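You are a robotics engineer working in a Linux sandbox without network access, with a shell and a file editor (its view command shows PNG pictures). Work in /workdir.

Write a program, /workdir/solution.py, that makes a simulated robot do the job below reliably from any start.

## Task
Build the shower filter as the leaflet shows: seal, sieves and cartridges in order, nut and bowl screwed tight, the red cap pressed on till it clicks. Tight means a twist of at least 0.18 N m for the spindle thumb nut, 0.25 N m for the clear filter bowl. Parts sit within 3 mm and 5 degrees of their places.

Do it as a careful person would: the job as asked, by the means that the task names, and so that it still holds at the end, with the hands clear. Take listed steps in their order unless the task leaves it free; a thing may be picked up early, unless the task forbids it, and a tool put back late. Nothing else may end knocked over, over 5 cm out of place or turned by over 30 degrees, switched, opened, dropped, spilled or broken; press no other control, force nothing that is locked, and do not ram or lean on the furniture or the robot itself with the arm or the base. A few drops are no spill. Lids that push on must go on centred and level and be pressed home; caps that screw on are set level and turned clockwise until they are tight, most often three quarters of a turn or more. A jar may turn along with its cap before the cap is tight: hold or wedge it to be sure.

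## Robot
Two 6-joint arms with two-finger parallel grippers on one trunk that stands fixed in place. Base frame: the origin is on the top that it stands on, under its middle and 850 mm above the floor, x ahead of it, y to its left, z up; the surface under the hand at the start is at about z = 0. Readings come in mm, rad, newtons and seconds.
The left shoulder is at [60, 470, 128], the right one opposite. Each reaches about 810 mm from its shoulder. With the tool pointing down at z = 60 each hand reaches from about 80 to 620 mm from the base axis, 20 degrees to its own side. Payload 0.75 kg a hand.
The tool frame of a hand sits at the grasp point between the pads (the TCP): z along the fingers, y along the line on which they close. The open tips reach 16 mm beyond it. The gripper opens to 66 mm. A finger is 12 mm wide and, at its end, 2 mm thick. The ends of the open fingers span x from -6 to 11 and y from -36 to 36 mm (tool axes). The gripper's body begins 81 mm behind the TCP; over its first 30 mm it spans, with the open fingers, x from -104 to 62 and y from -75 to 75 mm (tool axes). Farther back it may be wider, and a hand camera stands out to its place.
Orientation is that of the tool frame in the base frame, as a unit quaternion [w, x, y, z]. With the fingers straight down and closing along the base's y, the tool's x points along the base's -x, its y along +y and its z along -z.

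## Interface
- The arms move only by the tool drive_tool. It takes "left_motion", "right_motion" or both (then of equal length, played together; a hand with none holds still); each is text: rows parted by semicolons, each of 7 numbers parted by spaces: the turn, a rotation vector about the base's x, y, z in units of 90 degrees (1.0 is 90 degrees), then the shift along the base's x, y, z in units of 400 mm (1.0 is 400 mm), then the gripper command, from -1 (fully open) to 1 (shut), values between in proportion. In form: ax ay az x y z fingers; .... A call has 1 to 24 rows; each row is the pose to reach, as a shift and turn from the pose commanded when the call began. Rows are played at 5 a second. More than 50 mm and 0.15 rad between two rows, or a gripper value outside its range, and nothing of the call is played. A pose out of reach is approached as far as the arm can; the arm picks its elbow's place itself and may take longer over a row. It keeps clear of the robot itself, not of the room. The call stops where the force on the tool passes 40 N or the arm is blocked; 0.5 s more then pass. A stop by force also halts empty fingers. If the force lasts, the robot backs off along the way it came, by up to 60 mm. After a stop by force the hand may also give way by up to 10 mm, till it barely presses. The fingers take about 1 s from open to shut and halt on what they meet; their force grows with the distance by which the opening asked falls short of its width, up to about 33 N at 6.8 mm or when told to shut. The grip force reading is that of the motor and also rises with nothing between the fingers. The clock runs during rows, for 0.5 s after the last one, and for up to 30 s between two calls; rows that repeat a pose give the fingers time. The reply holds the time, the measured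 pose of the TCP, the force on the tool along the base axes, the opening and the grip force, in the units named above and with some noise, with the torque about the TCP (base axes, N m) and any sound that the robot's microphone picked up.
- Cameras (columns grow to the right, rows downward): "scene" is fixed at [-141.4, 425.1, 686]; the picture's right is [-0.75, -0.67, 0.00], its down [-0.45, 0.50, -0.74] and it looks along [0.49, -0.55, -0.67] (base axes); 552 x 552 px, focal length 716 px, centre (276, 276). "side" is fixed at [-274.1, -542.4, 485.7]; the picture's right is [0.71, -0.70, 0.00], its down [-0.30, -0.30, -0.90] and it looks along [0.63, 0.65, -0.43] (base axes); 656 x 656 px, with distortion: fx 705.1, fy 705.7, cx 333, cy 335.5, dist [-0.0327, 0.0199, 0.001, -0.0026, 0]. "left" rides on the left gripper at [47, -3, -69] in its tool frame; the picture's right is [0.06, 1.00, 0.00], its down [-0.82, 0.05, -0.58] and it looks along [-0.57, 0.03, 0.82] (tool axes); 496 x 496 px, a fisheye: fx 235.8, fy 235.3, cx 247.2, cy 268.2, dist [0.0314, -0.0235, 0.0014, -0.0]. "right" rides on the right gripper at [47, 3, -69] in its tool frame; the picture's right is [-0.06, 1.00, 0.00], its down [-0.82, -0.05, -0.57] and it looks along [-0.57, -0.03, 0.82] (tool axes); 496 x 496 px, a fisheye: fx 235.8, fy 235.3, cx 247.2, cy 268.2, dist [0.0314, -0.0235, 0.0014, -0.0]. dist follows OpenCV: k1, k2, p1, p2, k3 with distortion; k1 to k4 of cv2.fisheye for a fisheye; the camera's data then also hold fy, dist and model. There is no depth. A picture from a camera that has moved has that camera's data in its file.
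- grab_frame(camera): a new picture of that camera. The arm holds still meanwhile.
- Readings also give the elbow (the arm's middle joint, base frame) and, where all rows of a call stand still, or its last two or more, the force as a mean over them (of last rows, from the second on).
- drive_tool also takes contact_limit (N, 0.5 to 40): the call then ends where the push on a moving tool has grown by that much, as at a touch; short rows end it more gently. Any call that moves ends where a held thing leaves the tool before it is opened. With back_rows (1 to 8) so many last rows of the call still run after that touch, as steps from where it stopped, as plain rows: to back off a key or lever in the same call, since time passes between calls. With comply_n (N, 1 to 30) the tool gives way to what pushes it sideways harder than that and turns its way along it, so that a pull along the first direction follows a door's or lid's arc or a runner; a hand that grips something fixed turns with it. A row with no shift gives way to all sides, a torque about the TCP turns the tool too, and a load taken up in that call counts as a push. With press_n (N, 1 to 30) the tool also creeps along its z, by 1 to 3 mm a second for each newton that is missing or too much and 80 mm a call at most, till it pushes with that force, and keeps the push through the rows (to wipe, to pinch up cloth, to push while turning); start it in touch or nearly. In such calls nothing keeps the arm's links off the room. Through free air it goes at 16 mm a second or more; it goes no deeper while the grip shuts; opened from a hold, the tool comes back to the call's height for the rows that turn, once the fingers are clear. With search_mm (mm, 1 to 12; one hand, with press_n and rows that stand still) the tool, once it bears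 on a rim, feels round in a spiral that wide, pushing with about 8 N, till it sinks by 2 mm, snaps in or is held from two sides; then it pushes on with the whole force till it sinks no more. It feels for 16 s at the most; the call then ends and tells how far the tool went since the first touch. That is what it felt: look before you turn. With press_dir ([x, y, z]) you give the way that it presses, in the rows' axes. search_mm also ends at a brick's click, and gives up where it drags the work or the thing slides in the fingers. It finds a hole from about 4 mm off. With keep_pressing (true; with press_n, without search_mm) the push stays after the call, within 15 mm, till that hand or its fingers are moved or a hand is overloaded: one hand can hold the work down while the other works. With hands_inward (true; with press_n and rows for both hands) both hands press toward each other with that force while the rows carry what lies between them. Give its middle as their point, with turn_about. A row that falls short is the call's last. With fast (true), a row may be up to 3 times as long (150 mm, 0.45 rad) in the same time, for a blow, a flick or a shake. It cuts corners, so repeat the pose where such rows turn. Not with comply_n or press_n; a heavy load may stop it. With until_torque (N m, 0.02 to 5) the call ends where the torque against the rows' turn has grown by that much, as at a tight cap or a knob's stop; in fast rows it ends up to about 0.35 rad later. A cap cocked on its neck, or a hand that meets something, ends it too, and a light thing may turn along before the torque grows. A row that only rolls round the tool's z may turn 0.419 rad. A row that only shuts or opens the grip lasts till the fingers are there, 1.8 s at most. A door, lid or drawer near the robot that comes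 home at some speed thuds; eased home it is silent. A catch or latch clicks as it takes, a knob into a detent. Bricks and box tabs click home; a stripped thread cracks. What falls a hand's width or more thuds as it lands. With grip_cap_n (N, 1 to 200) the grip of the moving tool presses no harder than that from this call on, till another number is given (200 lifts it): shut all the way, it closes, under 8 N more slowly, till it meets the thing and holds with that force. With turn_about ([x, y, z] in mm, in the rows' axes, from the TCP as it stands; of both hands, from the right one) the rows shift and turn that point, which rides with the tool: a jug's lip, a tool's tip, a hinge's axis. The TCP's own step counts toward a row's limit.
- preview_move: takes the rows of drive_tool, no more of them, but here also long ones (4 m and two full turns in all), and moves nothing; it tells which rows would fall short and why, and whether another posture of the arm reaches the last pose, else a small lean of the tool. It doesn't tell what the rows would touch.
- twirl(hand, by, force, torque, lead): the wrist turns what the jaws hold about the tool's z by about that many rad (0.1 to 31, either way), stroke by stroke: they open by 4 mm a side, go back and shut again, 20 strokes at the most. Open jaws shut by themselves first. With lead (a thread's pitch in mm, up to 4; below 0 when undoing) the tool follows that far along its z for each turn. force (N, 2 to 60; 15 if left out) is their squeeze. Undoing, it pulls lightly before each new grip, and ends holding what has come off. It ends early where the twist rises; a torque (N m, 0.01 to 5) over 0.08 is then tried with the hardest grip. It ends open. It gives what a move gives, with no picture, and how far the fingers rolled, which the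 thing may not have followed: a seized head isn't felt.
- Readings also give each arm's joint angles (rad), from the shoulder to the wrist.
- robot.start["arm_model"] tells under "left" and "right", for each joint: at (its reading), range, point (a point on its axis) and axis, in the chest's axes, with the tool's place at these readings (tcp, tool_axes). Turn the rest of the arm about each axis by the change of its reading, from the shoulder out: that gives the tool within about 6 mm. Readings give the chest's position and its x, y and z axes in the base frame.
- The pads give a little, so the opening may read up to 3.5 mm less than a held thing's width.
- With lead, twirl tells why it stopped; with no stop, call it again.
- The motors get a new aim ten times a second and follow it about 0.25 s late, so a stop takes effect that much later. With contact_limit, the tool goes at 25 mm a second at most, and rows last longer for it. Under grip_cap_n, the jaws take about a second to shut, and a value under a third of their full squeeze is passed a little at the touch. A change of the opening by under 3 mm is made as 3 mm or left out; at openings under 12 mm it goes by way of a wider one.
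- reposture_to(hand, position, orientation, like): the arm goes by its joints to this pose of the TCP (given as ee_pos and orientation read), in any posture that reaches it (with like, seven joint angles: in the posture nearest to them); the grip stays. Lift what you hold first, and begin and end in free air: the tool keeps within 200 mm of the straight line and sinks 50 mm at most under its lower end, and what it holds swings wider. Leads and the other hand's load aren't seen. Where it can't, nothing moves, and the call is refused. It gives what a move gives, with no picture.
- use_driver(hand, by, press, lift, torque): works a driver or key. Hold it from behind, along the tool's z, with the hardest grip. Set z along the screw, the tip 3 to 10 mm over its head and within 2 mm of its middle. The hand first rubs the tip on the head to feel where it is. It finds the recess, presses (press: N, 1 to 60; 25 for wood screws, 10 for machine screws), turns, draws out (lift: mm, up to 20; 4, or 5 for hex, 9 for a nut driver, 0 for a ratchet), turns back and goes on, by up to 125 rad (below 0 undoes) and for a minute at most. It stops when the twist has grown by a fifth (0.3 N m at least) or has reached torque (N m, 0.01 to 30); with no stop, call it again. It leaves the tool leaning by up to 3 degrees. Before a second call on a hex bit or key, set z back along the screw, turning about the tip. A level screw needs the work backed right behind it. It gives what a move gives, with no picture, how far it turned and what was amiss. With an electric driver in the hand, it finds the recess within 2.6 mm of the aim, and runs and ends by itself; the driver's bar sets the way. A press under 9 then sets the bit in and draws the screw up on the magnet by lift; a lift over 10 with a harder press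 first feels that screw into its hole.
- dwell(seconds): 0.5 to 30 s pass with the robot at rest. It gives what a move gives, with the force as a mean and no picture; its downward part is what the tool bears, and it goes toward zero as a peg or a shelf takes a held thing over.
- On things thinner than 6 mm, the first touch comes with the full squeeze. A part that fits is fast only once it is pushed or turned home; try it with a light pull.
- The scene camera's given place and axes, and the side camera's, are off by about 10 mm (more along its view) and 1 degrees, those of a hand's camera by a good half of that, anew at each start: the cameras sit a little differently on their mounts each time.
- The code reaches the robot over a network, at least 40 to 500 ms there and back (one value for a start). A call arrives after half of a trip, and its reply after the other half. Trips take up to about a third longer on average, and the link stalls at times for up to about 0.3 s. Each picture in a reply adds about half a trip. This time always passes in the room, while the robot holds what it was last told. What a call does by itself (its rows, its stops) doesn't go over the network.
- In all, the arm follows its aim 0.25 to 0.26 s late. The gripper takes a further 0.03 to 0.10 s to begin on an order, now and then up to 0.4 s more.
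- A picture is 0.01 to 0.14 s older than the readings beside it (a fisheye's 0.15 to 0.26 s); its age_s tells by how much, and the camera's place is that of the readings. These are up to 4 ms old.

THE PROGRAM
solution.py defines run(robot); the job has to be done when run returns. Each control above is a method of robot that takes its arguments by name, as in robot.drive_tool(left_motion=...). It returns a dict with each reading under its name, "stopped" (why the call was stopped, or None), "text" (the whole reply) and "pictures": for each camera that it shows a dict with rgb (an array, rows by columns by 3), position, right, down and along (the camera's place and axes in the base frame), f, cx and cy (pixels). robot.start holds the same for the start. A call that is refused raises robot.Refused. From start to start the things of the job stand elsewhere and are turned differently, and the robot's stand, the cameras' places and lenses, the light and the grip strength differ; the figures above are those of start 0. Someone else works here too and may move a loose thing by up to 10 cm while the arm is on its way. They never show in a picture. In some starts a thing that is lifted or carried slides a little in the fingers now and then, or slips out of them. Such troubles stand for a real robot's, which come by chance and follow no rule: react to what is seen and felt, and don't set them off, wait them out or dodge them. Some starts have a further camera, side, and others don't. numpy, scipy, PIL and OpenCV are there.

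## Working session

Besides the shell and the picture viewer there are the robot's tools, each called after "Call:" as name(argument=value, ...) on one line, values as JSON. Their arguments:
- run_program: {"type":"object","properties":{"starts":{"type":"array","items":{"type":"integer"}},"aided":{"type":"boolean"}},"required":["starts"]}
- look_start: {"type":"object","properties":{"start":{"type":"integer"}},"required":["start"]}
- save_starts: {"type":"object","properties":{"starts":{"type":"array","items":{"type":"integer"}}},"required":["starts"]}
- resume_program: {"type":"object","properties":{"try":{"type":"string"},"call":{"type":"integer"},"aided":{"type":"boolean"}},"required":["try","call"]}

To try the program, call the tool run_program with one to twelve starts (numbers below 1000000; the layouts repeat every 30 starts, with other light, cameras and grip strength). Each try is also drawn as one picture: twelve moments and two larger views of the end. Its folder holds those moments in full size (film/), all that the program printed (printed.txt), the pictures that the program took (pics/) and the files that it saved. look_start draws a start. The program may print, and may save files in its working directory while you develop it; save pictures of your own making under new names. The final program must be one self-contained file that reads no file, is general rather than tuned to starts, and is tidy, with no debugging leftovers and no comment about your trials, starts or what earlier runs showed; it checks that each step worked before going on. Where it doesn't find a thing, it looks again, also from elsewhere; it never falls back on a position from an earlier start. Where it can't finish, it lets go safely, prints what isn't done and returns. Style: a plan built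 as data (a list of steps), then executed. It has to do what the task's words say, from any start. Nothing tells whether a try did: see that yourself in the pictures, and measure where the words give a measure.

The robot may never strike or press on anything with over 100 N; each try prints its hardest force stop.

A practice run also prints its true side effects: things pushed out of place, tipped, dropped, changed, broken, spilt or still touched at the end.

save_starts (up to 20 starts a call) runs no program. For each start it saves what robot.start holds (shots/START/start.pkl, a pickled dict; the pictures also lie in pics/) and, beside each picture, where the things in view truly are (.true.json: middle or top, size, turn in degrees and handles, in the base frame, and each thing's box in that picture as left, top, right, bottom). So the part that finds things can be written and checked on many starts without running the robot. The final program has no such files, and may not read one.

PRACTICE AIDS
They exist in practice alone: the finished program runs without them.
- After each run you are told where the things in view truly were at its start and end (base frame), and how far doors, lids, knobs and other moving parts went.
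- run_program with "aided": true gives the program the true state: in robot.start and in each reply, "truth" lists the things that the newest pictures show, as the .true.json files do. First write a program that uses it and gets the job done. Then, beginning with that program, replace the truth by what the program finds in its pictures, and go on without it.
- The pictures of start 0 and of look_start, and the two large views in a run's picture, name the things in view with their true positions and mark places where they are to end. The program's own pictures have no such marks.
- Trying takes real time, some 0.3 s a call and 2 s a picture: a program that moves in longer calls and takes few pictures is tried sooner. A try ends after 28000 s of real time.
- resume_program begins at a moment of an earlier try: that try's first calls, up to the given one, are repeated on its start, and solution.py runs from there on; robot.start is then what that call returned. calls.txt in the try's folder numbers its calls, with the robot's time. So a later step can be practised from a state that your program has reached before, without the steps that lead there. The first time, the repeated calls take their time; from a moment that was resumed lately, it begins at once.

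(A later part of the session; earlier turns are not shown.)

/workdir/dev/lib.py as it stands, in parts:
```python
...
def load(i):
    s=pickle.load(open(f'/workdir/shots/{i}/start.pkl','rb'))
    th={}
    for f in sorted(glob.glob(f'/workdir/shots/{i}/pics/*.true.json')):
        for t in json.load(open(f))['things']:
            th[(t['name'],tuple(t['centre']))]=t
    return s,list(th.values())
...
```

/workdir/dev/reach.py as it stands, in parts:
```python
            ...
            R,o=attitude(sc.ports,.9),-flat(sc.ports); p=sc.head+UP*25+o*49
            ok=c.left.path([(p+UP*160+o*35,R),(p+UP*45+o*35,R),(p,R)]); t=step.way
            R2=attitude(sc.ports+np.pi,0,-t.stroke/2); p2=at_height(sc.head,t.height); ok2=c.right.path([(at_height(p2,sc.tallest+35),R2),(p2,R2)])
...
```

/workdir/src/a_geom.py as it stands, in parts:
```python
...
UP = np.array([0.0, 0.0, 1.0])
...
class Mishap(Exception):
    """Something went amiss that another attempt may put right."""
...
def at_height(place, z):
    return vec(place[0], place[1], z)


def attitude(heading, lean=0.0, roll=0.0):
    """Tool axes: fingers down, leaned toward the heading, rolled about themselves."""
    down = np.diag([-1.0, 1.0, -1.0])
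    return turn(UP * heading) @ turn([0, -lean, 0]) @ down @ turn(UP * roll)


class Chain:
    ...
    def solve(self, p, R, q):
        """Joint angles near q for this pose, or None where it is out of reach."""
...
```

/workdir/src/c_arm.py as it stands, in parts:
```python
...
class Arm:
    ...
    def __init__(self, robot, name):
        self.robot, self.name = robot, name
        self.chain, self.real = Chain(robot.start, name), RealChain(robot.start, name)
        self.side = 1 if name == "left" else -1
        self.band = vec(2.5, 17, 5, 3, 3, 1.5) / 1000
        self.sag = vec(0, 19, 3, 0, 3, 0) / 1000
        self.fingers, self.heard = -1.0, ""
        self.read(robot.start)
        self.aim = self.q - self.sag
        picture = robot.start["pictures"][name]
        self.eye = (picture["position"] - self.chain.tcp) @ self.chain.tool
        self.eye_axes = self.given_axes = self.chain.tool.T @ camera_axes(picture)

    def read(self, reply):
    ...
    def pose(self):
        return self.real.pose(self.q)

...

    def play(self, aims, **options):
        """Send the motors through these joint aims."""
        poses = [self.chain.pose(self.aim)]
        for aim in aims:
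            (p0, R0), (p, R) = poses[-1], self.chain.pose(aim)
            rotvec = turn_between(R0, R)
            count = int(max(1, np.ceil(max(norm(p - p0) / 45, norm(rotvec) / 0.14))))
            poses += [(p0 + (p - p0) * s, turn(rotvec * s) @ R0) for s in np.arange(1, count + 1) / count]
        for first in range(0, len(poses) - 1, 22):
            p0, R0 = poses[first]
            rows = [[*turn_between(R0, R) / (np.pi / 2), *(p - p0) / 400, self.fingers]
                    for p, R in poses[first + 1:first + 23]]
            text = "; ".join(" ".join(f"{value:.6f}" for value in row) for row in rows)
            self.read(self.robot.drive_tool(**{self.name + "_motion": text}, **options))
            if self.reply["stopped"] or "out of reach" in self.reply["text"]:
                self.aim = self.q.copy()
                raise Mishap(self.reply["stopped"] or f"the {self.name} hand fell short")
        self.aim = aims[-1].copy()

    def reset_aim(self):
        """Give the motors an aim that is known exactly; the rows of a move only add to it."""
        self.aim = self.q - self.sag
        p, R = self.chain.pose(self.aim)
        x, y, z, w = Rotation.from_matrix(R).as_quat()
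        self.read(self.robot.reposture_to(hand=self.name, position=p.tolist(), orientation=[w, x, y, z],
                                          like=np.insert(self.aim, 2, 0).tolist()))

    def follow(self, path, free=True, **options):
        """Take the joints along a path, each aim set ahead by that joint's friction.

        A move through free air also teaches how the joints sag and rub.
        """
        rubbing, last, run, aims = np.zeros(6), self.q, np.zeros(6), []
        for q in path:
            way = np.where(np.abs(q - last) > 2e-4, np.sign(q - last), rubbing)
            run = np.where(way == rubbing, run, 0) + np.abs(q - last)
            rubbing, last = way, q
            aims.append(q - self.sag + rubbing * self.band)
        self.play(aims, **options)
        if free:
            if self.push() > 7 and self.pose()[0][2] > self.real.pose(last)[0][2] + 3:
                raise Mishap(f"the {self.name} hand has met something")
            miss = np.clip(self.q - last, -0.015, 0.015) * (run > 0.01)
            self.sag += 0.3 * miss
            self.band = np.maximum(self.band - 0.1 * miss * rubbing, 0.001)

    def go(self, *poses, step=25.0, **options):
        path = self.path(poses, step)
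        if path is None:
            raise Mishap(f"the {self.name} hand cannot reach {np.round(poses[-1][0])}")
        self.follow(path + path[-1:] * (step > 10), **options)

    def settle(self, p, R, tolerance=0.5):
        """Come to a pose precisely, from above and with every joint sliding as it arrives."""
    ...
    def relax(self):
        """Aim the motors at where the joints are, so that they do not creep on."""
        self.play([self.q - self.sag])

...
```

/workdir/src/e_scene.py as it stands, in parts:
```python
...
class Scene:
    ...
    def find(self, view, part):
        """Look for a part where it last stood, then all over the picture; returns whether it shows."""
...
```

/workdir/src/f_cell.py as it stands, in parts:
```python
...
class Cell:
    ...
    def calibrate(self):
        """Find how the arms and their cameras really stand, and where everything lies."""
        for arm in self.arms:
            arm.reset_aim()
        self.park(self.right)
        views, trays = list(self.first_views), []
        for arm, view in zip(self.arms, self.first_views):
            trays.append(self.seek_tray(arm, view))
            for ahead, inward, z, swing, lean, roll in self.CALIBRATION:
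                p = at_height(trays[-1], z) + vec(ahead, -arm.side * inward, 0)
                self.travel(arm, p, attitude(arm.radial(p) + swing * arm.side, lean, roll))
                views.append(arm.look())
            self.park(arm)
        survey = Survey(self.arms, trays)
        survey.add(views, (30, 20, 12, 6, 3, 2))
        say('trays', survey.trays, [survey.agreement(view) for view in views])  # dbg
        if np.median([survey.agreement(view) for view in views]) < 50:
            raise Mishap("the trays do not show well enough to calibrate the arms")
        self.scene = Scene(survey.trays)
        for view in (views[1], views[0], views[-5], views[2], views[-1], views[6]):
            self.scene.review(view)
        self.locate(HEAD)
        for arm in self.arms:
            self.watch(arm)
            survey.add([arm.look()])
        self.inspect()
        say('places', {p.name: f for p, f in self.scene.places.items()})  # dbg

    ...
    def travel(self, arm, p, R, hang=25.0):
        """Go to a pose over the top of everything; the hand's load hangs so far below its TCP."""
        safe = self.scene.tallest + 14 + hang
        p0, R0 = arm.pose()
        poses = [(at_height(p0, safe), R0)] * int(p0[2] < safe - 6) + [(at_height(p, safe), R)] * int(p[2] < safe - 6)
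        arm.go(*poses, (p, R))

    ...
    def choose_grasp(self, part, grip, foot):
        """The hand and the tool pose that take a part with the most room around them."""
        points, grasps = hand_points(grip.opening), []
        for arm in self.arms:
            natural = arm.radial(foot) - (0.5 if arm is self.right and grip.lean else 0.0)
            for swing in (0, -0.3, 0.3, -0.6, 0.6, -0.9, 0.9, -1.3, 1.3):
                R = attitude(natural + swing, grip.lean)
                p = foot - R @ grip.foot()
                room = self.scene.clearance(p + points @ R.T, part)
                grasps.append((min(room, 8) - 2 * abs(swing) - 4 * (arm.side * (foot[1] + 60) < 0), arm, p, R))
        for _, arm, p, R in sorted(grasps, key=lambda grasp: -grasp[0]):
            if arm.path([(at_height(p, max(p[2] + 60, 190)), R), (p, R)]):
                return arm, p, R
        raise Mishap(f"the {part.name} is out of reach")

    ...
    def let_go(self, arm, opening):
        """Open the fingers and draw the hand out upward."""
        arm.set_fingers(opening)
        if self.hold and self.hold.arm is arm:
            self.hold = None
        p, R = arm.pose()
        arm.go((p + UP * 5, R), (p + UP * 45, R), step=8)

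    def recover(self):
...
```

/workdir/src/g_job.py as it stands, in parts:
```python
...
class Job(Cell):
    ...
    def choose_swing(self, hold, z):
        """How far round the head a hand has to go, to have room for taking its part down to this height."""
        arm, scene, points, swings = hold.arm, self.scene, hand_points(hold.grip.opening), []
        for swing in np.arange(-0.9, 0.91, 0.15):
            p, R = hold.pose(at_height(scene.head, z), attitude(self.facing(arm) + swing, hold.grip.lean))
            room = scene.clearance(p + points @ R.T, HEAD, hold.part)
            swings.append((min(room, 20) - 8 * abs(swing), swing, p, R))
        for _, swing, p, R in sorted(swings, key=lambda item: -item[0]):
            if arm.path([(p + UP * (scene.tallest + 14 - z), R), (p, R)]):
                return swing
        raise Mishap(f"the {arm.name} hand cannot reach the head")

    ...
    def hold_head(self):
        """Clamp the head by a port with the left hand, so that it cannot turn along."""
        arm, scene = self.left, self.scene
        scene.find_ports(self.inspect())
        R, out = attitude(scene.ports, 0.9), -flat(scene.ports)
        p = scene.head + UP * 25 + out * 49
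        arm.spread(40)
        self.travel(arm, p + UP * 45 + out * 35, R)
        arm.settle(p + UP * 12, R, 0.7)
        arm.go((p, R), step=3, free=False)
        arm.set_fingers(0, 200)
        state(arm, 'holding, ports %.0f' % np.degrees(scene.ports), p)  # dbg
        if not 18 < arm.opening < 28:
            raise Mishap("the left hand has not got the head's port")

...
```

```bash
cd /workdir && python3 - <<'E'
def sub(f,a,b,n=1):
    s=open(f).read(); assert s.count(a)>=1,(f,a); s=s.replace(a,b) if n==0 else s.replace(a,b,n); open(f,'w').write(s)
sub('src/c_arm.py','''    def play(self, aims''','''    def reaches(self, *poses):
        """Whether the hand can go through these poses with its wrist well bent."""
        path = self.path(poses)
        return path is not None and min(q[4] for q in path) > 0.22

    def play(self, aims''')
sub('src/c_arm.py','''    def reset_aim(self):
        """Give the motors an aim that is known exactly; the rows of a move only add to it."""
        self.aim = self.q - self.sag
        p, R''','''    def jump(self, q):
        """Go by the joints to these readings. After that the motors' aim is known exactly."""
        self.aim = q - self.sag
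        p, R''')
sub('src/c_arm.py','''    def follow(self, path''','''    def duck(self, p, R):
        """Go to a low pose by the joints, bending the wrist either way, and note the way back."""
        postures = [self.real.solve(p, R, np.r_[self.q[:3], swivel, bend, -swivel])
                    for swivel, bend in ((0, -0.3), (1.4, 0.5), (-1.4, 0.5))]
        postures = [q for q in postures if q is not None]
        if not postures:
            raise Mishap(f"the {self.name} hand cannot reach {np.round(p)}")
        self.way_back = [min(postures, key=lambda q: abs(q[3]) - 0.3 * np.sign(q[4])), self.q]
        self.jump(self.way_back[0])

    def rise(self):
        """Draw the hand out upward."""
        if self.way_back:
            self.follow(np.linspace(self.q, self.way_back[0], 8)[1:])
            self.jump(self.way_back[1])
            self.way_back = []
        else:
            p, R = self.pose()
            self.go((p + UP * 5, R), (p + UP * 45, R), step=8)

    def follow(self, path''')
sub('src/c_arm.py','self.fingers, self.heard = -1.0, ""','self.fingers, self.heard, self.way_back = -1.0, "", []')
sub('src/f_cell.py','arm.reset_aim()','arm.jump(arm.q)',0)
sub('src/f_cell.py','''        p, R = arm.pose()
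        arm.go((p + UP * 5, R), (p + UP * 45, R), step=8)
''','''        arm.rise()
''')
sub('src/f_cell.py','if arm.path([(at_height(p, max(p[2] + 60, 190)), R), (p, R)]):','if arm.reaches((at_height(p, max(p[2] + 60, 190)), R), (p, R)):')
sub('src/g_job.py','if arm.path([(p + UP * (scene.tallest + 14 - z), R), (p, R)]):','if arm.reaches((p + UP * (scene.tallest + 14 - z), R), (p, R)):')
sub('src/g_job.py','''        self.travel(arm, p + UP * 45 + out * 35, R)
        arm.settle(p + UP * 12, R, 0.7)
''','''        arm.relax()
        arm.duck(p + UP * 45 + out * 20, attitude(scene.ports, 1.05))
        arm.settle(p + UP * 12, R, 0.7)
''')
E
sed -i "s/ok=c.left.path(\[(p+UP\*160+o\*35,R),(p+UP\*45+o\*35,R),(p,R)\])/c.left.jump=lambda q:None; c.left.duck(p+UP*45+o*20,attitude(sc.ports,1.05)); ok=c.left.path([(p+UP*20,R),(p,R)],start=c.left.way_back[0]); out.append(str(np.array([ok[0][3:5],ok[-1][3:5]]).ravel())) /" dev/reach.py; ./mk; cd dev; python3 reach.py
```

```text
0 r10/-0.6/-0.6 l11/-0.3/0.0 l8/-0.6/0.0 l9/-0.9/0.0 l9/0.3/0.0 l10/-0.3/0.0 r10/0.0/0.0 [-1.4  -0.43 -1.52 -0.38] [13 -1.9] r38/0.0/0.0 [-1.4  -0.43 -1.52 -0.38] [13 -1.5] r15/0.0/0.0
1 r9/-0.6/0.0 l11/-0.3/0.0 l8/-0.6/0.0 l8/-0.9/0.0 l8/0.3/0.0 l10/-0.3/0.0 r11/0.0/0.0 [1.58 0.65 1.53 0.59] [7 -1.6] r69/0.0/0.0 [1.58 0.65 1.53 0.59] [7 -1.2] r16/0.0/0.0
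2 r9/-0.6/0.0 l11/-0.3/0.0 l8/-0.6/0.0 l10/-0.9/0.0 l9/0.3/0.0 l10/-0.3/0.0 r11/0.0/0.0 [1.41 0.79 1.36 0.72] [10 -1.4] r69/0.0/0.0 [1.41 0.79 1.36 0.72] [10 -1.0] r16/0.0/0.0
3 r9/-0.6/0.0 l10/-0.3/0.0 l9/-0.6/0.0 l9/-0.9/0.0 l8/0.3/0.0 l10/-0.3/0.0 r11/0.0/0.0 [1.64 0.58 1.57 0.52] [0 -1.6] r55/0.0/0.0 [1.64 0.58 1.57 0.52] [0 -1.2] r16/0.0/0.0
4 r9/-0.6/-0.6 l9/-0.3/0.0 l10/-0.6/0.0 l8/-0.6/0.0 l9/-0.6/0.0 l9/-0.3/0.0 r11/-0.3/0.0 [-1.13 -0.38 -1.21 -0.33] [2 -1.8] r38/0.0/0.0 [-1.13 -0.38 -1.21 -0.33] [2 -1.4] r15/0.0/0.0
5 r8/-0.6/0.0 l9/-0.3/0.0 l10/-0.6/0.0 l8/-0.6/0.0 l9/-0.6/0.0 l9/-0.3/0.0 r11/-0.3/0.0 [-0.18 -0.3  -0.19 -0.26] [-0 -1.9] r45/0.0/0.0 [-0.18 -0.3  -0.19 -0.26] [-0 -1.5] r13/0.0/0.0
6 r9/-0.6/-0.3 l10/-0.3/0.0 l9/-0.6/0.0 l9/-0.9/0.0 l8/0.3/0.0 l10/-0.3/0.0 r11/0.0/0.0 [-1.08 -0.33 -1.19 -0.28] [13 -1.9] r40/0.0/0.0 [-1.08 -0.33 -1.19 -0.28] [13 -1.5] r16/0.0/0.0
7 r9/-0.9/-0.4 l8/-0.3/0.0 l7/-0.3/0.0 l9/-0.6/0.0 l11/-0.6/0.0 l8/-0.3/0.0 r11/-0.3/0.0 [-0.07 -0.26 -0.08 -0.22] [12 -1.7] r38/0.0/0.0 [-0.07 -0.26 -0.08 -0.22] [12 -1.3] r13/0.0/0.0
8 r9/-0.6/-0.6 l10/-0.3/0.0 l9/-0.6/0.0 l9/-0.9/0.0 l8/0.3/0.0 l10/-0.3/0.0 r11/0.0/0.0 [1.54 0.55 1.44 0.5 ] [13 -1.8] r38/0.0/0.0 [1.54 0.55 1.44 0.5 ] [13 -1.4] r16/0.0/0.0
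9 r10/-0.9/-0.6 l9/-0.3/0.0 l10/-0.6/0.0 l8/-0.6/0.0 l10/-0.6/0.0 l9/-0.3/0.0 r10/-0.3/0.0 [1.54 0.73 1.52 0.66] [13 -1.2] r38/0.0/0.0 [1.54 0.73 1.52 0.66] [13 -0.8] r13/0.0/0.0
10 r9/-0.6/0.0 l10/-0.3/0.0 l9/-0.6/0.0 l9/-0.9/0.0 l8/0.3/0.0 l10/-0.3/0.0 r11/0.0/0.0 [1.43 0.72 1.37 0.66] [3 -1.5] r54/0.0/0.0 [1.43 0.72 1.37 0.66] [3 -1.1] r16/0.0/0.0
11 r9/-0.6/-0.4 l10/-0.3/0.0 l9/-0.6/0.0 l9/-0.9/0.0 l8/0.3/0.0 l10/-0.3/0.0 r11/0.0/0.0 [-0.32 -0.2  -0.41 -0.14] [13 -2.1] r38/0.0/0.0 [-0.32 -0.2  -0.41 -0.14] [13 -1.7] r16/0.0/0.0
12 r9/-0.6/-0.4 l10/-0.3/0.0 l9/-0.6/0.0 l9/-0.9/0.0 l8/0.3/0.0 l10/-0.3/0.0 r11/0.0/0.0 [1.56 0.56 1.48 0.51] [5 -1.8] r38/0.0/0.0 [1.56 0.56 1.48 0.51] [5 -1.4] r16/0.0/0.0
13 r10/-0.6/-0.1 l10/-0.3/0.0 l9/-0.6/0.0 l9/-0.9/0.0 l8/0.3/0.0 l10/-0.3/0.0 r10/0.0/0.0 [-1.33 -0.46 -1.4  -0.41] [0 -1.7] r46/0.0/0.0 [-1.33 -0.46 -1.4  -0.41] [0 -1.3] r16/0.0/0.0
14 r9/-0.6/-0.4 l10/-0.3/0.0 l9/-0.6/0.0 l9/-0.9/0.0 l8/0.3/0.0 l10/-0.3/0.0 r11/0.0/0.0 [1.49 0.61 1.41 0.56] [7 -1.7] r38/0.0/0.0 [1.49 0.61 1.41 0.56] [7 -1.3] r16/0.0/0.0
15 r10/-0.9/-0.6 l8/-0.3/0.0 l10/-0.6/0.0 l9/-0.6/0.0 l10/-0.6/0.0 l8/-0.3/0.0 r10/-0.3/0.0 [-0.66 -0.38 -0.66 -0.33] [13 -1.6] r38/0.0/0.0 [-0.66 -0.38 -0.66 -0.33] [13 -1.2] r13/0.0/0.0
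16 r10/-0.6/0.0 l9/-0.3/0.0 l10/-0.6/0.0 l8/-0.6/0.0 l9/-0.6/0.0 l9/-0.3/0.0 r8/0.0/0.0 [-0.3  -0.31 -0.3  -0.27] [-1 -1.8] r66/0.0/0.0 [-0.3  -0.31 -0.3  -0.27] [-1 -1.4] r15/0.0/0.0
17 r10/-0.6/0.0 l10/-0.3/0.0 l9/-0.6/0.0 l9/-0.9/0.0 l8/0.3/0.0 l10/-0.3/0.0 r10/0.0/0.0 [-0.19 -0.28 -0.2  -0.23] [2 -2.0] r64/0.0/0.0 [-0.19 -0.28 -0.2  -0.23] [2 -1.6] r16/0.0/0.0
18 r9/-0.6/-0.6 l10/-0.3/0.0 l9/-0.6/0.0 l9/-0.9/0.0 l8/0.3/0.0 l10/-0.3/0.0 r10/0.0/0.0 [-1.19 -0.36 -1.3  -0.32] [3 -1.9] r38/0.0/0.0 [-1.19 -0.36 -1.3  -0.32] [3 -1.5] r15/0.0/0.0
19 r9/-0.6/-0.4 l10/-0.3/0.0 l9/-0.6/0.0 l7/-0.9/0.0 l8/0.3/0.0 l10/-0.3/0.0 r11/0.0/0.0 [-1.19 -0.33 -1.34 -0.28] [13 -2.0] r38/0.0/0.0 [-1.19 -0.33 -1.34 -0.28] [13 -1.6] r16/0.0/0.0
20 r9/-0.6/0.0 l9/-0.3/0.0 l10/-0.6/0.0 l8/-0.6/0.0 l9/-0.6/0.0 l9/-0.3/0.0 r8/0.0/0.0 [-1.04 -0.44 -1.06 -0.39] [10 -1.5] r68/0.0/0.0 [-1.04 -0.44 -1.06 -0.39] [10 -1.1] r13/0.0/0.0
21 r9/-0.6/0.0 l10/-0.3/0.0 l9/-0.6/0.0 l9/-0.9/0.0 l8/0.3/0.0 l10/-0.3/0.0 r11/0.0/0.0 [1.63 0.6  1.58 0.54] [10 -1.7] r60/0.0/0.0 [1.63 0.6  1.58 0.54] [10 -1.3] r16/0.0/0.0
22 r9/-0.6/-0.3 l10/-0.3/0.0 l9/-0.6/0.0 l9/-0.9/0.0 l8/0.3/0.0 l10/-0.3/0.0 r9/0.0/0.0 [1.37 0.76 1.3  0.7 ] [8 -1.5] r38/0.0/0.0 [1.37 0.76 1.3  0.7 ] [8 -1.1] r15/0.0/0.0
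23 r9/-0.6/0.0 l10/-0.3/0.0 l9/-0.6/0.0 l9/-0.9/0.0 l8/0.3/0.0 l10/-0.3/0.0 r11/0.0/0.0 [1.27 0.91 1.22 0.85] [-1 -1.3] r59/0.0/0.0 [1.27 0.91 1.22 0.85] [-1 -0.9] r16/0.0/0.0
24 r9/-0.6/-0.3 l10/-0.3/0.0 l9/-0.6/0.0 l9/-0.9/0.0 l8/0.3/0.0 l10/-0.3/0.0 r11/0.0/0.0 [1.53 0.58 1.44 0.53] [13 -1.6] r38/0.0/0.0 [1.53 0.58 1.44 0.53] [13 -1.2] r16/0.0/0.0
25 r10/-0.6/-0.3 l10/-0.3/0.0 l9/-0.6/0.0 l9/-0.9/0.0 l8/0.3/0.0 l10/-0.3/0.0 r10/0.0/0.0 [-1.39 -0.49 -1.46 -0.44] [0 -1.8] r38/0.0/0.0 [-1.39 -0.49 -1.46 -0.44] [0 -1.4] r15/0.0/0.0
26 r9/-0.6/-0.4 l10/-0.3/0.0 l9/-0.6/0.0 l9/-0.9/0.0 l8/0.3/0.0 l10/-0.3/0.0 r11/0.0/0.0 [1.66 0.48 1.56 0.43] [13 -1.8] r38/0.0/0.0 [1.66 0.48 1.56 0.43] [13 -1.4] r16/0.0/0.0
27 r9/-0.6/-0.1 l10/-0.3/0.0 l9/-0.6/0.0 l9/-0.9/0.0 l8/0.3/0.0 l10/-0.3/0.0 r11/0.0/0.0 [1.46 0.67 1.39 0.62] [10 -1.5] r42/0.0/0.0 [1.46 0.67 1.39 0.62] [10 -1.1] r16/0.0/0.0
28 r9/-0.9/-0.4 l8/-0.3/0.0 l10/-0.6/0.0 l9/-0.6/0.0 l10/-0.6/0.0 l9/-0.3/0.0 r9/-0.3/0.0 [-0.93 -0.45 -0.92 -0.4 ] [13 -1.4] r38/0.0/0.0 [-0.93 -0.45 -0.92 -0.4 ] [13 -1.0] r13/0.0/0.0
29 r9/-0.6/-0.4 l11/-0.3/0.0 l9/-0.6/0.0 l9/-0.9/0.0 l9/0.3/0.0 l10/-0.3/0.0 r11/0.0/0.0 [1.65 0.5  1.56 0.45] [13 -1.8] r38/0.0/0.0 [1.65 0.5  1.56 0.45] [13 -1.4] r16/0.0/0.0
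```

Call:
run_program(starts=[0,9,5,11,7,16], aided=true)

```text
start 0: the program ran to its end; ended at 1561 s after 918 calls; force stops 0; side effects: none; picture: runs/036_start0/film.png
truly, at the start (base frame, mm): filter head middle [321.0, -82.0, 71.0], turned -84.0 degrees; seal ring middle [255.0, -291.0, 14.0], turned -91.0 degrees; sieve disc middle [331.0, 195.0, 8.0], turned -92.0 degrees; sieve disc middle [330.0, 135.0, 8.0], turned -92.0 degrees; white floss cartridge middle [257.0, 106.0, 15.0], turned -92.0 degrees; black carbon cartridge middle [260.0, 228.0, 15.0], turned -92.0 degrees; orange bead cartridge middle [259.0, 167.0, 15.0], turned -92.0 degrees; spindle thumb nut middle [252.0, -201.0, 11.0], turned -91.0 degrees; clear filter bowl middle [323.0, -207.0, 69.0], turned -91.0 degrees; red vent cap middle [330.0, -293.0, 12.0], turned -91.0 degrees; filter parts tray middle [291.0, -247.0, 6.0], turned -91.0 degrees; shower filter leaflet middle [550.0, -50.0, 133.0], turned -90.0 degrees; cartridge tray middle [294.0, 166.0, 6.0], turned -92.0 degrees
truly, at the end (base frame, mm): filter head middle [322.0, -80.0, 71.0], turned -82.0 degrees; seal ring middle [322.0, -81.0, 33.0], turned -72.0 degrees; sieve disc middle [322.0, -80.0, 122.0], turned -91.0 degrees; sieve disc middle [321.0, -80.0, 48.0], turned -88.0 degrees; white floss cartridge middle [322.0, -80.0, 63.0], turned -61.0 degrees; black carbon cartridge middle [322.0, -80.0, 85.0], turned -53.0 degrees; orange bead cartridge middle [322.0, -80.0, 107.0], turned -136.0 degrees; spindle thumb nut middle [322.0, -80.0, 133.0], turned -95.0 degrees; clear filter bowl middle [322.0, -80.0, 100.0], turned 55.0 degrees; red vent cap middle [322.0, -80.0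, 164.0], turned -70.0 degrees; filter parts tray middle [291.0, -247.0, 6.0], turned -91.0 degrees; cartridge tray middle [291.0, 167.0, 6.0], turned -91.0 degrees
set the bowl on the head: the right hand has met something
The filter is built.

start 9: the program ran to its end; ended at 1798 s after 1141 calls; force stops 1, the hardest at 42 N; side effects: none; picture: runs/036_start9/film.png
truly, at the start (base frame, mm): filter head middle [201.0, -33.0, 71.0], turned -108.0 degrees; seal ring middle [165.0, -255.0, 14.0], turned -90.0 degrees; sieve disc middle [233.0, 245.0, 8.0], turned -93.0 degrees; sieve disc middle [230.0, 185.0, 8.0], turned -93.0 degrees; white floss cartridge middle [157.0, 157.0, 15.0], turned -93.0 degrees; black carbon cartridge middle [163.0, 279.0, 15.0], turned -93.0 degrees; orange bead cartridge middle [160.0, 218.0, 15.0], turned -93.0 degrees; spindle thumb nut middle [160.0, -165.0, 11.0], turned -90.0 degrees; clear filter bowl middle [232.0, -170.0, 69.0], turned -90.0 degrees; red vent cap middle [240.0, -255.0, 12.0], turned -90.0 degrees; shower filter leaflet middle [450.0, 0.0, 133.0], turned -90.0 degrees; filter parts tray middle [200.0, -210.0, 6.0], turned -90.0 degrees; cartridge tray middle [195.0, 217.0, 6.0], turned -93.0 degrees
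truly, at the end (base frame, mm): filter head middle [200.0, -26.0, 71.0], turned -113.0 degrees; seal ring middle [199.0, -27.0, 33.0], turned -57.0 degrees; sieve disc middle [200.0, -26.0, 122.0], turned -104.0 degrees; sieve disc middle [200.0, -26.0, 48.0], turned -103.0 degrees; white floss cartridge middle [200.0, -26.0, 63.0], turned -149.0 degrees; black carbon cartridge middle [200.0, -26.0, 85.0], turned -77.0 degrees; orange bead cartridge middle [200.0, -27.0, 107.0], turned -69.0 degrees; spindle thumb nut middle [200.0, -26.0, 133.0], turned -88.0 degrees; clear filter bowl middle [200.0, -26.0, 100.0], turned 72.0 degrees; red vent cap middle [200.0, -26.0, 164.0], turned -97.0 degrees; cartridge tray middle [190.0, 216.0, 6.0], turned -92.0 degrees; filter parts tray middle [200.0, -210.0, 6.0], turned -90.0 degrees
screw the nut tight: it found no way there; nothing moved
screw the nut tight: stopped in row 6 (left hand): the force on the tool passed its limit at 42 N (the readings are from after the stop); the commanded pose is now the measured one
set the red cap on the bowl: the red cap does not go on
set the red cap on the bowl: the check shows that it has not worked
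The filter is built.

start 5: the program ran to its end; ended at 1512 s after 859 calls; force stops 0; side effects: none; picture: runs/036_start5/film.png
truly, at the start (base frame, mm): filter head middle [230.0, -46.0, 71.0], turned -74.0 degrees; seal ring middle [209.0, -288.0, 14.0], turned -92.0 degrees; sieve disc middle [287.0, 190.0, 8.0], turned -90.0 degrees; sieve disc middle [287.0, 130.0, 8.0], turned -90.0 degrees; white floss cartridge middle [215.0, 99.0, 15.0], turned -90.0 degrees; black carbon cartridge middle [215.0, 221.0, 15.0], turned -90.0 degrees; orange bead cartridge middle [215.0, 160.0, 15.0], turned -90.0 degrees; spindle thumb nut middle [207.0, -198.0, 11.0], turned -92.0 degrees; clear filter bowl middle [279.0, -205.0, 69.0], turned -92.0 degrees; red vent cap middle [284.0, -291.0, 12.0], turned -92.0 degrees; shower filter leaflet middle [500.0, -50.0, 133.0], turned -90.0 degrees; cartridge tray middle [250.0, 160.0, 6.0], turned -90.0 degrees; filter parts tray middle [246.0, -244.0, 6.0], turned -92.0 degrees
truly, at the end (base frame, mm): filter head middle [221.0, -40.0, 71.0], turned -82.0 degrees; seal ring middle [221.0, -41.0, 33.0], turned -38.0 degrees; sieve disc middle [221.0, -40.0, 48.0], turned -104.0 degrees; sieve disc middle [221.0, -40.0, 122.0], turned -137.0 degrees; white floss cartridge middle [221.0, -40.0, 63.0], turned -68.0 degrees; black carbon cartridge middle [221.0, -40.0, 85.0], turned -83.0 degrees; orange bead cartridge middle [221.0, -40.0, 107.0], turned -127.0 degrees; spindle thumb nut middle [221.0, -40.0, 133.0], turned -84.0 degrees; clear filter bowl middle [221.0, -40.0, 100.0], turned 51.0 degrees; red vent cap middle [221.0, -40.0, 164.0], turned -54.0 degrees; filter parts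 tray middle [246.0, -244.0, 6.0], turned -92.0 degrees; cartridge tray middle [249.0, 158.0, 6.0], turned -90.0 degrees; shower filter leaflet middle [500.0, -50.0, 133.0], turned -90.0 degrees
The filter is built.

start 11: the program ran to its end; ended at 1517 s after 817 calls; force stops 0; side effects: none; picture: runs/036_start11/film.png
truly, at the start (base frame, mm): filter head middle [304.0, -86.0, 71.0], turned -69.0 degrees; seal ring middle [265.0, -305.0, 14.0], turned -90.0 degrees; sieve disc middle [337.0, 190.0, 8.0], turned -90.0 degrees; sieve disc middle [337.0, 130.0, 8.0], turned -90.0 degrees; white floss cartridge middle [265.0, 99.0, 15.0], turned -90.0 degrees; black carbon cartridge middle [265.0, 221.0, 15.0], turned -90.0 degrees; orange bead cartridge middle [265.0, 160.0, 15.0], turned -90.0 degrees; spindle thumb nut middle [260.0, -215.0, 11.0], turned -90.0 degrees; clear filter bowl middle [332.0, -220.0, 69.0], turned -90.0 degrees; red vent cap middle [340.0, -305.0, 12.0], turned -90.0 degrees; cartridge tray middle [300.0, 160.0, 6.0], turned -90.0 degrees; filter parts tray middle [300.0, -260.0, 6.0], turned -90.0 degrees; shower filter leaflet middle [550.0, -50.0, 133.0], turned -90.0 degrees
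truly, at the end (base frame, mm): filter head middle [307.0, -86.0, 71.0], turned -69.0 degrees; seal ring middle [307.0, -85.0, 33.0], turned -71.0 degrees; sieve disc middle [307.0, -86.0, 122.0], turned -140.0 degrees; sieve disc middle [307.0, -85.0, 48.0], turned -91.0 degrees; white floss cartridge middle [308.0, -85.0, 63.0], turned -63.0 degrees; black carbon cartridge middle [307.0, -86.0, 85.0], turned -58.0 degrees; orange bead cartridge middle [307.0, -86.0, 107.0], turned -128.0 degrees; spindle thumb nut middle [307.0, -86.0, 133.0], turned -93.0 degrees; clear filter bowl middle [307.0, -86.0, 100.0], turned 61.0 degrees; red vent cap middle [307.0, -86.0, 164.0], turned -49.0 degrees; filter parts tray middle [300.0, -260.0, 6.0], turned -90.0 degrees; cartridge tray middle [300.0, 160.0, 6.0], turned -90.0 degrees
The filter is built.

start 7: the program ran to its end; ended at 203 s after 142 calls; force stops 0; side effects: none; picture: runs/036_start7/film.png
truly, at the start (base frame, mm): filter head middle [185.0, -82.0, 71.0], turned -78.0 degrees; seal ring middle [165.0, -305.0, 14.0], turned -90.0 degrees; sieve disc middle [237.0, 190.0, 8.0], turned -90.0 degrees; sieve disc middle [237.0, 130.0, 8.0], turned -90.0 degrees; white floss cartridge middle [165.0, 99.0, 15.0], turned -90.0 degrees; black carbon cartridge middle [165.0, 221.0, 15.0], turned -90.0 degrees; orange bead cartridge middle [165.0, 160.0, 15.0], turned -90.0 degrees; spindle thumb nut middle [160.0, -215.0, 11.0], turned -90.0 degrees; clear filter bowl middle [232.0, -220.0, 69.0], turned -90.0 degrees; red vent cap middle [240.0, -305.0, 12.0], turned -90.0 degrees; shower filter leaflet middle [450.0, -50.0, 133.0], turned -90.0 degrees; cartridge tray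 middle [200.0, 160.0, 6.0], turned -90.0 degrees; filter parts tray middle [200.0, -260.0, 6.0], turned -90.0 degrees
truly, at the end (base frame, mm): filter head middle [185.0, -82.0, 71.0], turned -78.0 degrees; seal ring middle [165.0, -305.0, 14.0], turned -90.0 degrees; sieve disc middle [237.0, 190.0, 8.0], turned -90.0 degrees; sieve disc middle [237.0, 130.0, 8.0], turned -90.0 degrees; white floss cartridge middle [165.0, 99.0, 15.0], turned -90.0 degrees; black carbon cartridge middle [165.0, 221.0, 15.0], turned -90.0 degrees; orange bead cartridge middle [165.0, 160.0, 15.0], turned -90.0 degrees; spindle thumb nut middle [160.0, -215.0, 11.0], turned -90.0 degrees; clear filter bowl middle [232.0, -220.0, 69.0], turned -90.0 degrees; red vent cap middle [240.0, -305.0, 12.0], turned -90.0 degrees; filter parts tray middle [200.0, -260.0, 6.0], turned -90.0 degrees; cartridge tray middle [200.0, 160.0, 6.0], turned -90.0 degrees; shower filter leaflet middle [450.0, -50.0, 133.0], turned -90.0 degrees
lay the seal on the head: the right hand fell short
lay the seal on the head: the right hand fell short
lay the seal on the head: the right hand fell short
lay the seal on the head: the right hand fell short
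lay the seal on the head: the right hand fell short
lay the seal on the head: the right hand fell short
Not done: lay the seal on the head; stack the lower sieve; stack the white cartridge; stack the black cartridge; stack the orange cartridge; stack the upper sieve; set the nut on the spindle; screw the nut tight; set the bowl on the head; screw the bowl tight; set the red cap on the bowl; press the red cap till it clicks

start 16: the program ran to its end; ended at 250 s after 178 calls; force stops 0; side effects: none; picture: runs/036_start16/film.png
truly, at the start (base frame, mm): filter head middle [224.0, -44.0, 71.0], turned -76.0 degrees; seal ring middle [215.0, -305.0, 14.0], turned -90.0 degrees; sieve disc middle [287.0, 190.0, 8.0], turned -90.0 degrees; sieve disc middle [287.0, 130.0, 8.0], turned -90.0 degrees; white floss cartridge middle [215.0, 99.0, 15.0], turned -90.0 degrees; black carbon cartridge middle [215.0, 221.0, 15.0], turned -90.0 degrees; orange bead cartridge middle [215.0, 160.0, 15.0], turned -90.0 degrees; spindle thumb nut middle [210.0, -215.0, 11.0], turned -90.0 degrees; clear filter bowl middle [282.0, -220.0, 69.0], turned -90.0 degrees; red vent cap middle [290.0, -305.0, 12.0], turned -90.0 degrees; cartridge tray middle [250.0, 160.0, 6.0], turned -90.0 degrees; shower filter leaflet middle [500.0, -50.0, 133.0], turned -90.0 degrees; filter parts tray middle [250.0, -260.0, 6.0], turned -90.0 degrees
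truly, at the end (base frame, mm): filter head middle [224.0, -44.0, 71.0], turned -76.0 degrees; seal ring middle [215.0, -305.0, 14.0], turned -90.0 degrees; sieve disc middle [287.0, 190.0, 8.0], turned -90.0 degrees; sieve disc middle [287.0, 130.0, 8.0], turned -90.0 degrees; white floss cartridge middle [215.0, 99.0, 15.0], turned -90.0 degrees; black carbon cartridge middle [215.0, 221.0, 15.0], turned -90.0 degrees; orange bead cartridge middle [215.0, 160.0, 15.0], turned -90.0 degrees; spindle thumb nut middle [210.0, -215.0, 11.0], turned -90.0 degrees; clear filter bowl middle [282.0, -220.0, 69.0], turned -90.0 degrees; red vent cap middle [290.0, -305.0, 12.0], turned -90.0 degrees; filter parts tray middle [250.0, -260.0, 6.0], turned -90.0 degrees; cartridge tray middle [250.0, 160.0, 6.0], turned -90.0 degrees; shower filter leaflet middle [500.0, -50.0, 133.0], turned -90.0 degrees
lay the seal on the head: the right hand fell short
lay the seal on the head: the right hand fell short
lay the seal on the head: the right hand fell short
lay the seal on the head: the right hand fell short
lay the seal on the head: the right hand fell short
lay the seal on the head: the right hand fell short
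Not done: lay the seal on the head; stack the lower sieve; stack the white cartridge; stack the black cartridge; stack the orange cartridge; stack the upper sieve; set the nut on the spindle; screw the nut tight; set the bowl on the head; screw the bowl tight; set the red cap on the bowl; press the red cap till it clicks
```

```bash
cd /workdir && cat > dev/stops.py <<'E'
import pickle,sys
for d in sys.argv[1:]:
    L=pickle.load(open(d+'/log.pkl','rb')); print('==',d)
    for i,(n,kw,o) in enumerate(L):
        t=o.get('text','')
        if 'out of reach' in t or (o.get('stopped') and 'torque' not in o['stopped']):
            h='left' if 'left_motion' in kw else 'right'
            k=t.find('out of reach'); print(i,n,h,o[h+'_ee_pos'],o[h+'_joint angles'],o['stopped'] or t[k:k+170].split('\n')[0])
E
python3 dev/stops.py runs/036_start{7,16,9,0}; grep -n -B12 -A12 MISHAP runs/036_start0/out.txt | cut -c1-200
```

```text
== runs/036_start7
50 drive_tool right [160.6, -338.8, 85.0] [1.81, -0.382, 0.0, 2.698, -0.73, 1.314, 2.344] out of reach, approached as far as the arm can: row 9 (row 9: the arm would meet the robot's body; short by 13.0 mm and 0.0 rad)
68 drive_tool right [162.6, -340.5, 85.0] [1.794, -0.384, 0.0, 2.698, -0.73, 1.314, 2.332] out of reach, approached as far as the arm can: row 6 (row 6: the arm would meet the robot's body; short by 13.0 mm and 0.0 rad)
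86 drive_tool right [162.3, -340.8, 85.1] [1.794, -0.386, 0.0, 2.7, -0.728, 1.312, 2.335] out of reach, approached as far as the arm can: row 6 (row 6: the arm would meet the robot's body; short by 11.0 mm and 0.0 rad)
104 drive_tool right [163.0, -340.9, 84.2] [1.794, -0.387, 0.0, 2.704, -0.733, 1.307, 2.334] out of reach, approached as far as the arm can: row 6 (row 6: the arm would meet the robot's body; short by 10.0 mm and 0.0 rad)
122 drive_tool right [161.7, -341.3, 85.6] [1.799, -0.394, 0.0, 2.702, -0.726, 1.314, 2.335] out of reach, approached as far as the arm can: row 6 (row 6: the arm would meet the robot's body; short by 12.0 mm and 0.0 rad)
140 drive_tool right [160.9, -339.8, 83.7] [1.808, -0.38, 0.0, 2.702, -0.73, 1.309, 2.344] out of reach, approached as far as the arm can: row 6 (row 6: the arm would meet the robot's body; short by 11.0 mm and 0.0 rad)
== runs/036_start16
55 drive_tool right [209.0, -325.2, 45.6] [1.532, -0.103, 0.0, 2.679, -0.942, 1.093, 2.496] out of reach, approached as far as the arm can: row 4 (row 4: the arm would meet the robot's body; short by 5.0 mm and 0.0 rad)
77 drive_tool right [207.8, -325.4, 45.6] [1.538, -0.108, 0.0, 2.681, -0.937, 1.091, 2.494] out of reach, approached as far as the arm can: row 4 (row 4: the arm would meet the robot's body; short by 6.0 mm and 0.0 rad)
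99 drive_tool right [208.6, -326.0, 46.4] [1.538, -0.11, 0.0, 2.686, -0.944, 1.093, 2.501] out of reach, approached as far as the arm can: row 4 (row 4: the arm would meet the robot's body; short by 4.0 mm and 0.0 rad)
122 drive_tool right [209.6, -325.7, 46.1] [1.534, -0.106, 0.0, 2.684, -0.948, 1.091, 2.501] out of reach, approached as far as the arm can: row 4 (row 4: the arm would meet the robot's body; short by 5.0 mm and 0.0 rad)
144 drive_tool right [208.4, -324.9, 45.4] [1.538, -0.099, 0.0, 2.679, -0.942, 1.093, 2.506] out of reach, approached as far as the arm can: row 4 (row 4: the arm would meet the robot's body; short by 4.0 mm and 0.0 rad)
168 drive_tool right [208.5, -325.6, 45.4] [1.536, -0.101, 0.0, 2.681, -0.942, 1.094, 2.505] out of reach, approached as far as the arm can: row 4 (row 4: the arm would meet the robot's body; short by 4.0 mm and 0.0 rad)
== runs/036_start9
603 drive_tool left [264.5, 13.0, 33.4] [0.761, 0.721, 0.0, 1.676, 1.424, 1.288, -2.478] stopped in row 6 (left hand): the force on the tool passed its limit at 42 N (the readings are from after the stop); the commanded pose is now the measured one
== runs/036_start0
264-STOPPED 595 stopped in row 18 (right hand): the torque grew by the amount asked; the commanded pose is now the measured one
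265-  595 r rolled 2.20 [ 1.5 -1.3  0.3] F [1.9 1.7 2.1] M [ -5.  10. -14.] w 24.6 9.7 stopped in row 18 (right hand): the torque grew by the amount asked; the commanded pose is now the measured one 
266-  twists 0.31000000000000005 [0.14, 0.12, 0.13, 0.18, 0.16, 0.1, 0.09, 0.14, 0.22, 0.25, 0.2, 0.21, 0.21, 0.22, 0.21, 0.28, 0.27, 0.31, 0.29, 0.35] 
267-   head [321.3 -75.8   0.8] moved [ 0.3 -2.7  0.8] 0.58
268-  sits thumb nut [-0.  -0.   0.5] [-0.7 -2.  57.3] 0.65 [np.float64(0.4), np.float64(0.6)]
269-   truth filter head [323.0, -77.0, 71.0] [0.0, 142.0] yaw -82.0 tilt 0 
270-   truth spindle thumb nut [323.0, -77.0, 133.0] [126.0, 140.0] yaw -95.0 tilt 0 
271-CHECKPOINT s9 637
272-STEP set the bowl on the head 0
273-   find red cap 0.97 [ 329.9 -291.1    4. ] 2
274-   find bowl 0.67 [ 322.9 -205.8    4. ] 2
275-  close up bowl [ 322.5 -206.1    4. ] [-0.4 -0.2  0. ] 0.62
276:MISHAP the right hand has met something
277-STEP set the bowl on the head 1
278-   head [321.2 -76.1   0.7] moved [-0.  -0.3  0.7] 0.41
279-  sits bowl [ 1.6 -0.1 -2.8] [ 0.2  0.1 57.3] 0.24 [np.float64(0.01), np.float64(0.0)]
280-   truth filter head [323.0, -77.0, 71.0] [0.0, 142.0] yaw -82.0 tilt 0 
281-   truth clear filter bowl [323.0, -208.0, 69.0] [4.0, 134.0] yaw -94.0 tilt 0 
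282-   find red cap 0.97 [ 331.4 -291.2    0. ] 2
283-   find bowl 0.69 [ 323.1 -206.7    4. ] 2
284-  close up bowl [ 322.5 -207.     4. ] [-0.6 -0.3  0. ] 0.6
285-  669 r down [ 0.7  0.8 -0.5] F [ 1.1 -0.3  2.3] M [-9. 10. -5.] w 65.9 0.1  
286-  671 r shut [ 1.1  0.9 -0.4] F [-0.8 -0.2 -1.1] M [-4.  4. -2.] w 51.8 13.0  
287-   in hand [  1.2   0.3 100.2] change [-0.2  0.3 -0.4] [ 0.1 -0.1  0. ] 0.65 51.8
288-  swing 1.1102230246251565e-16
```

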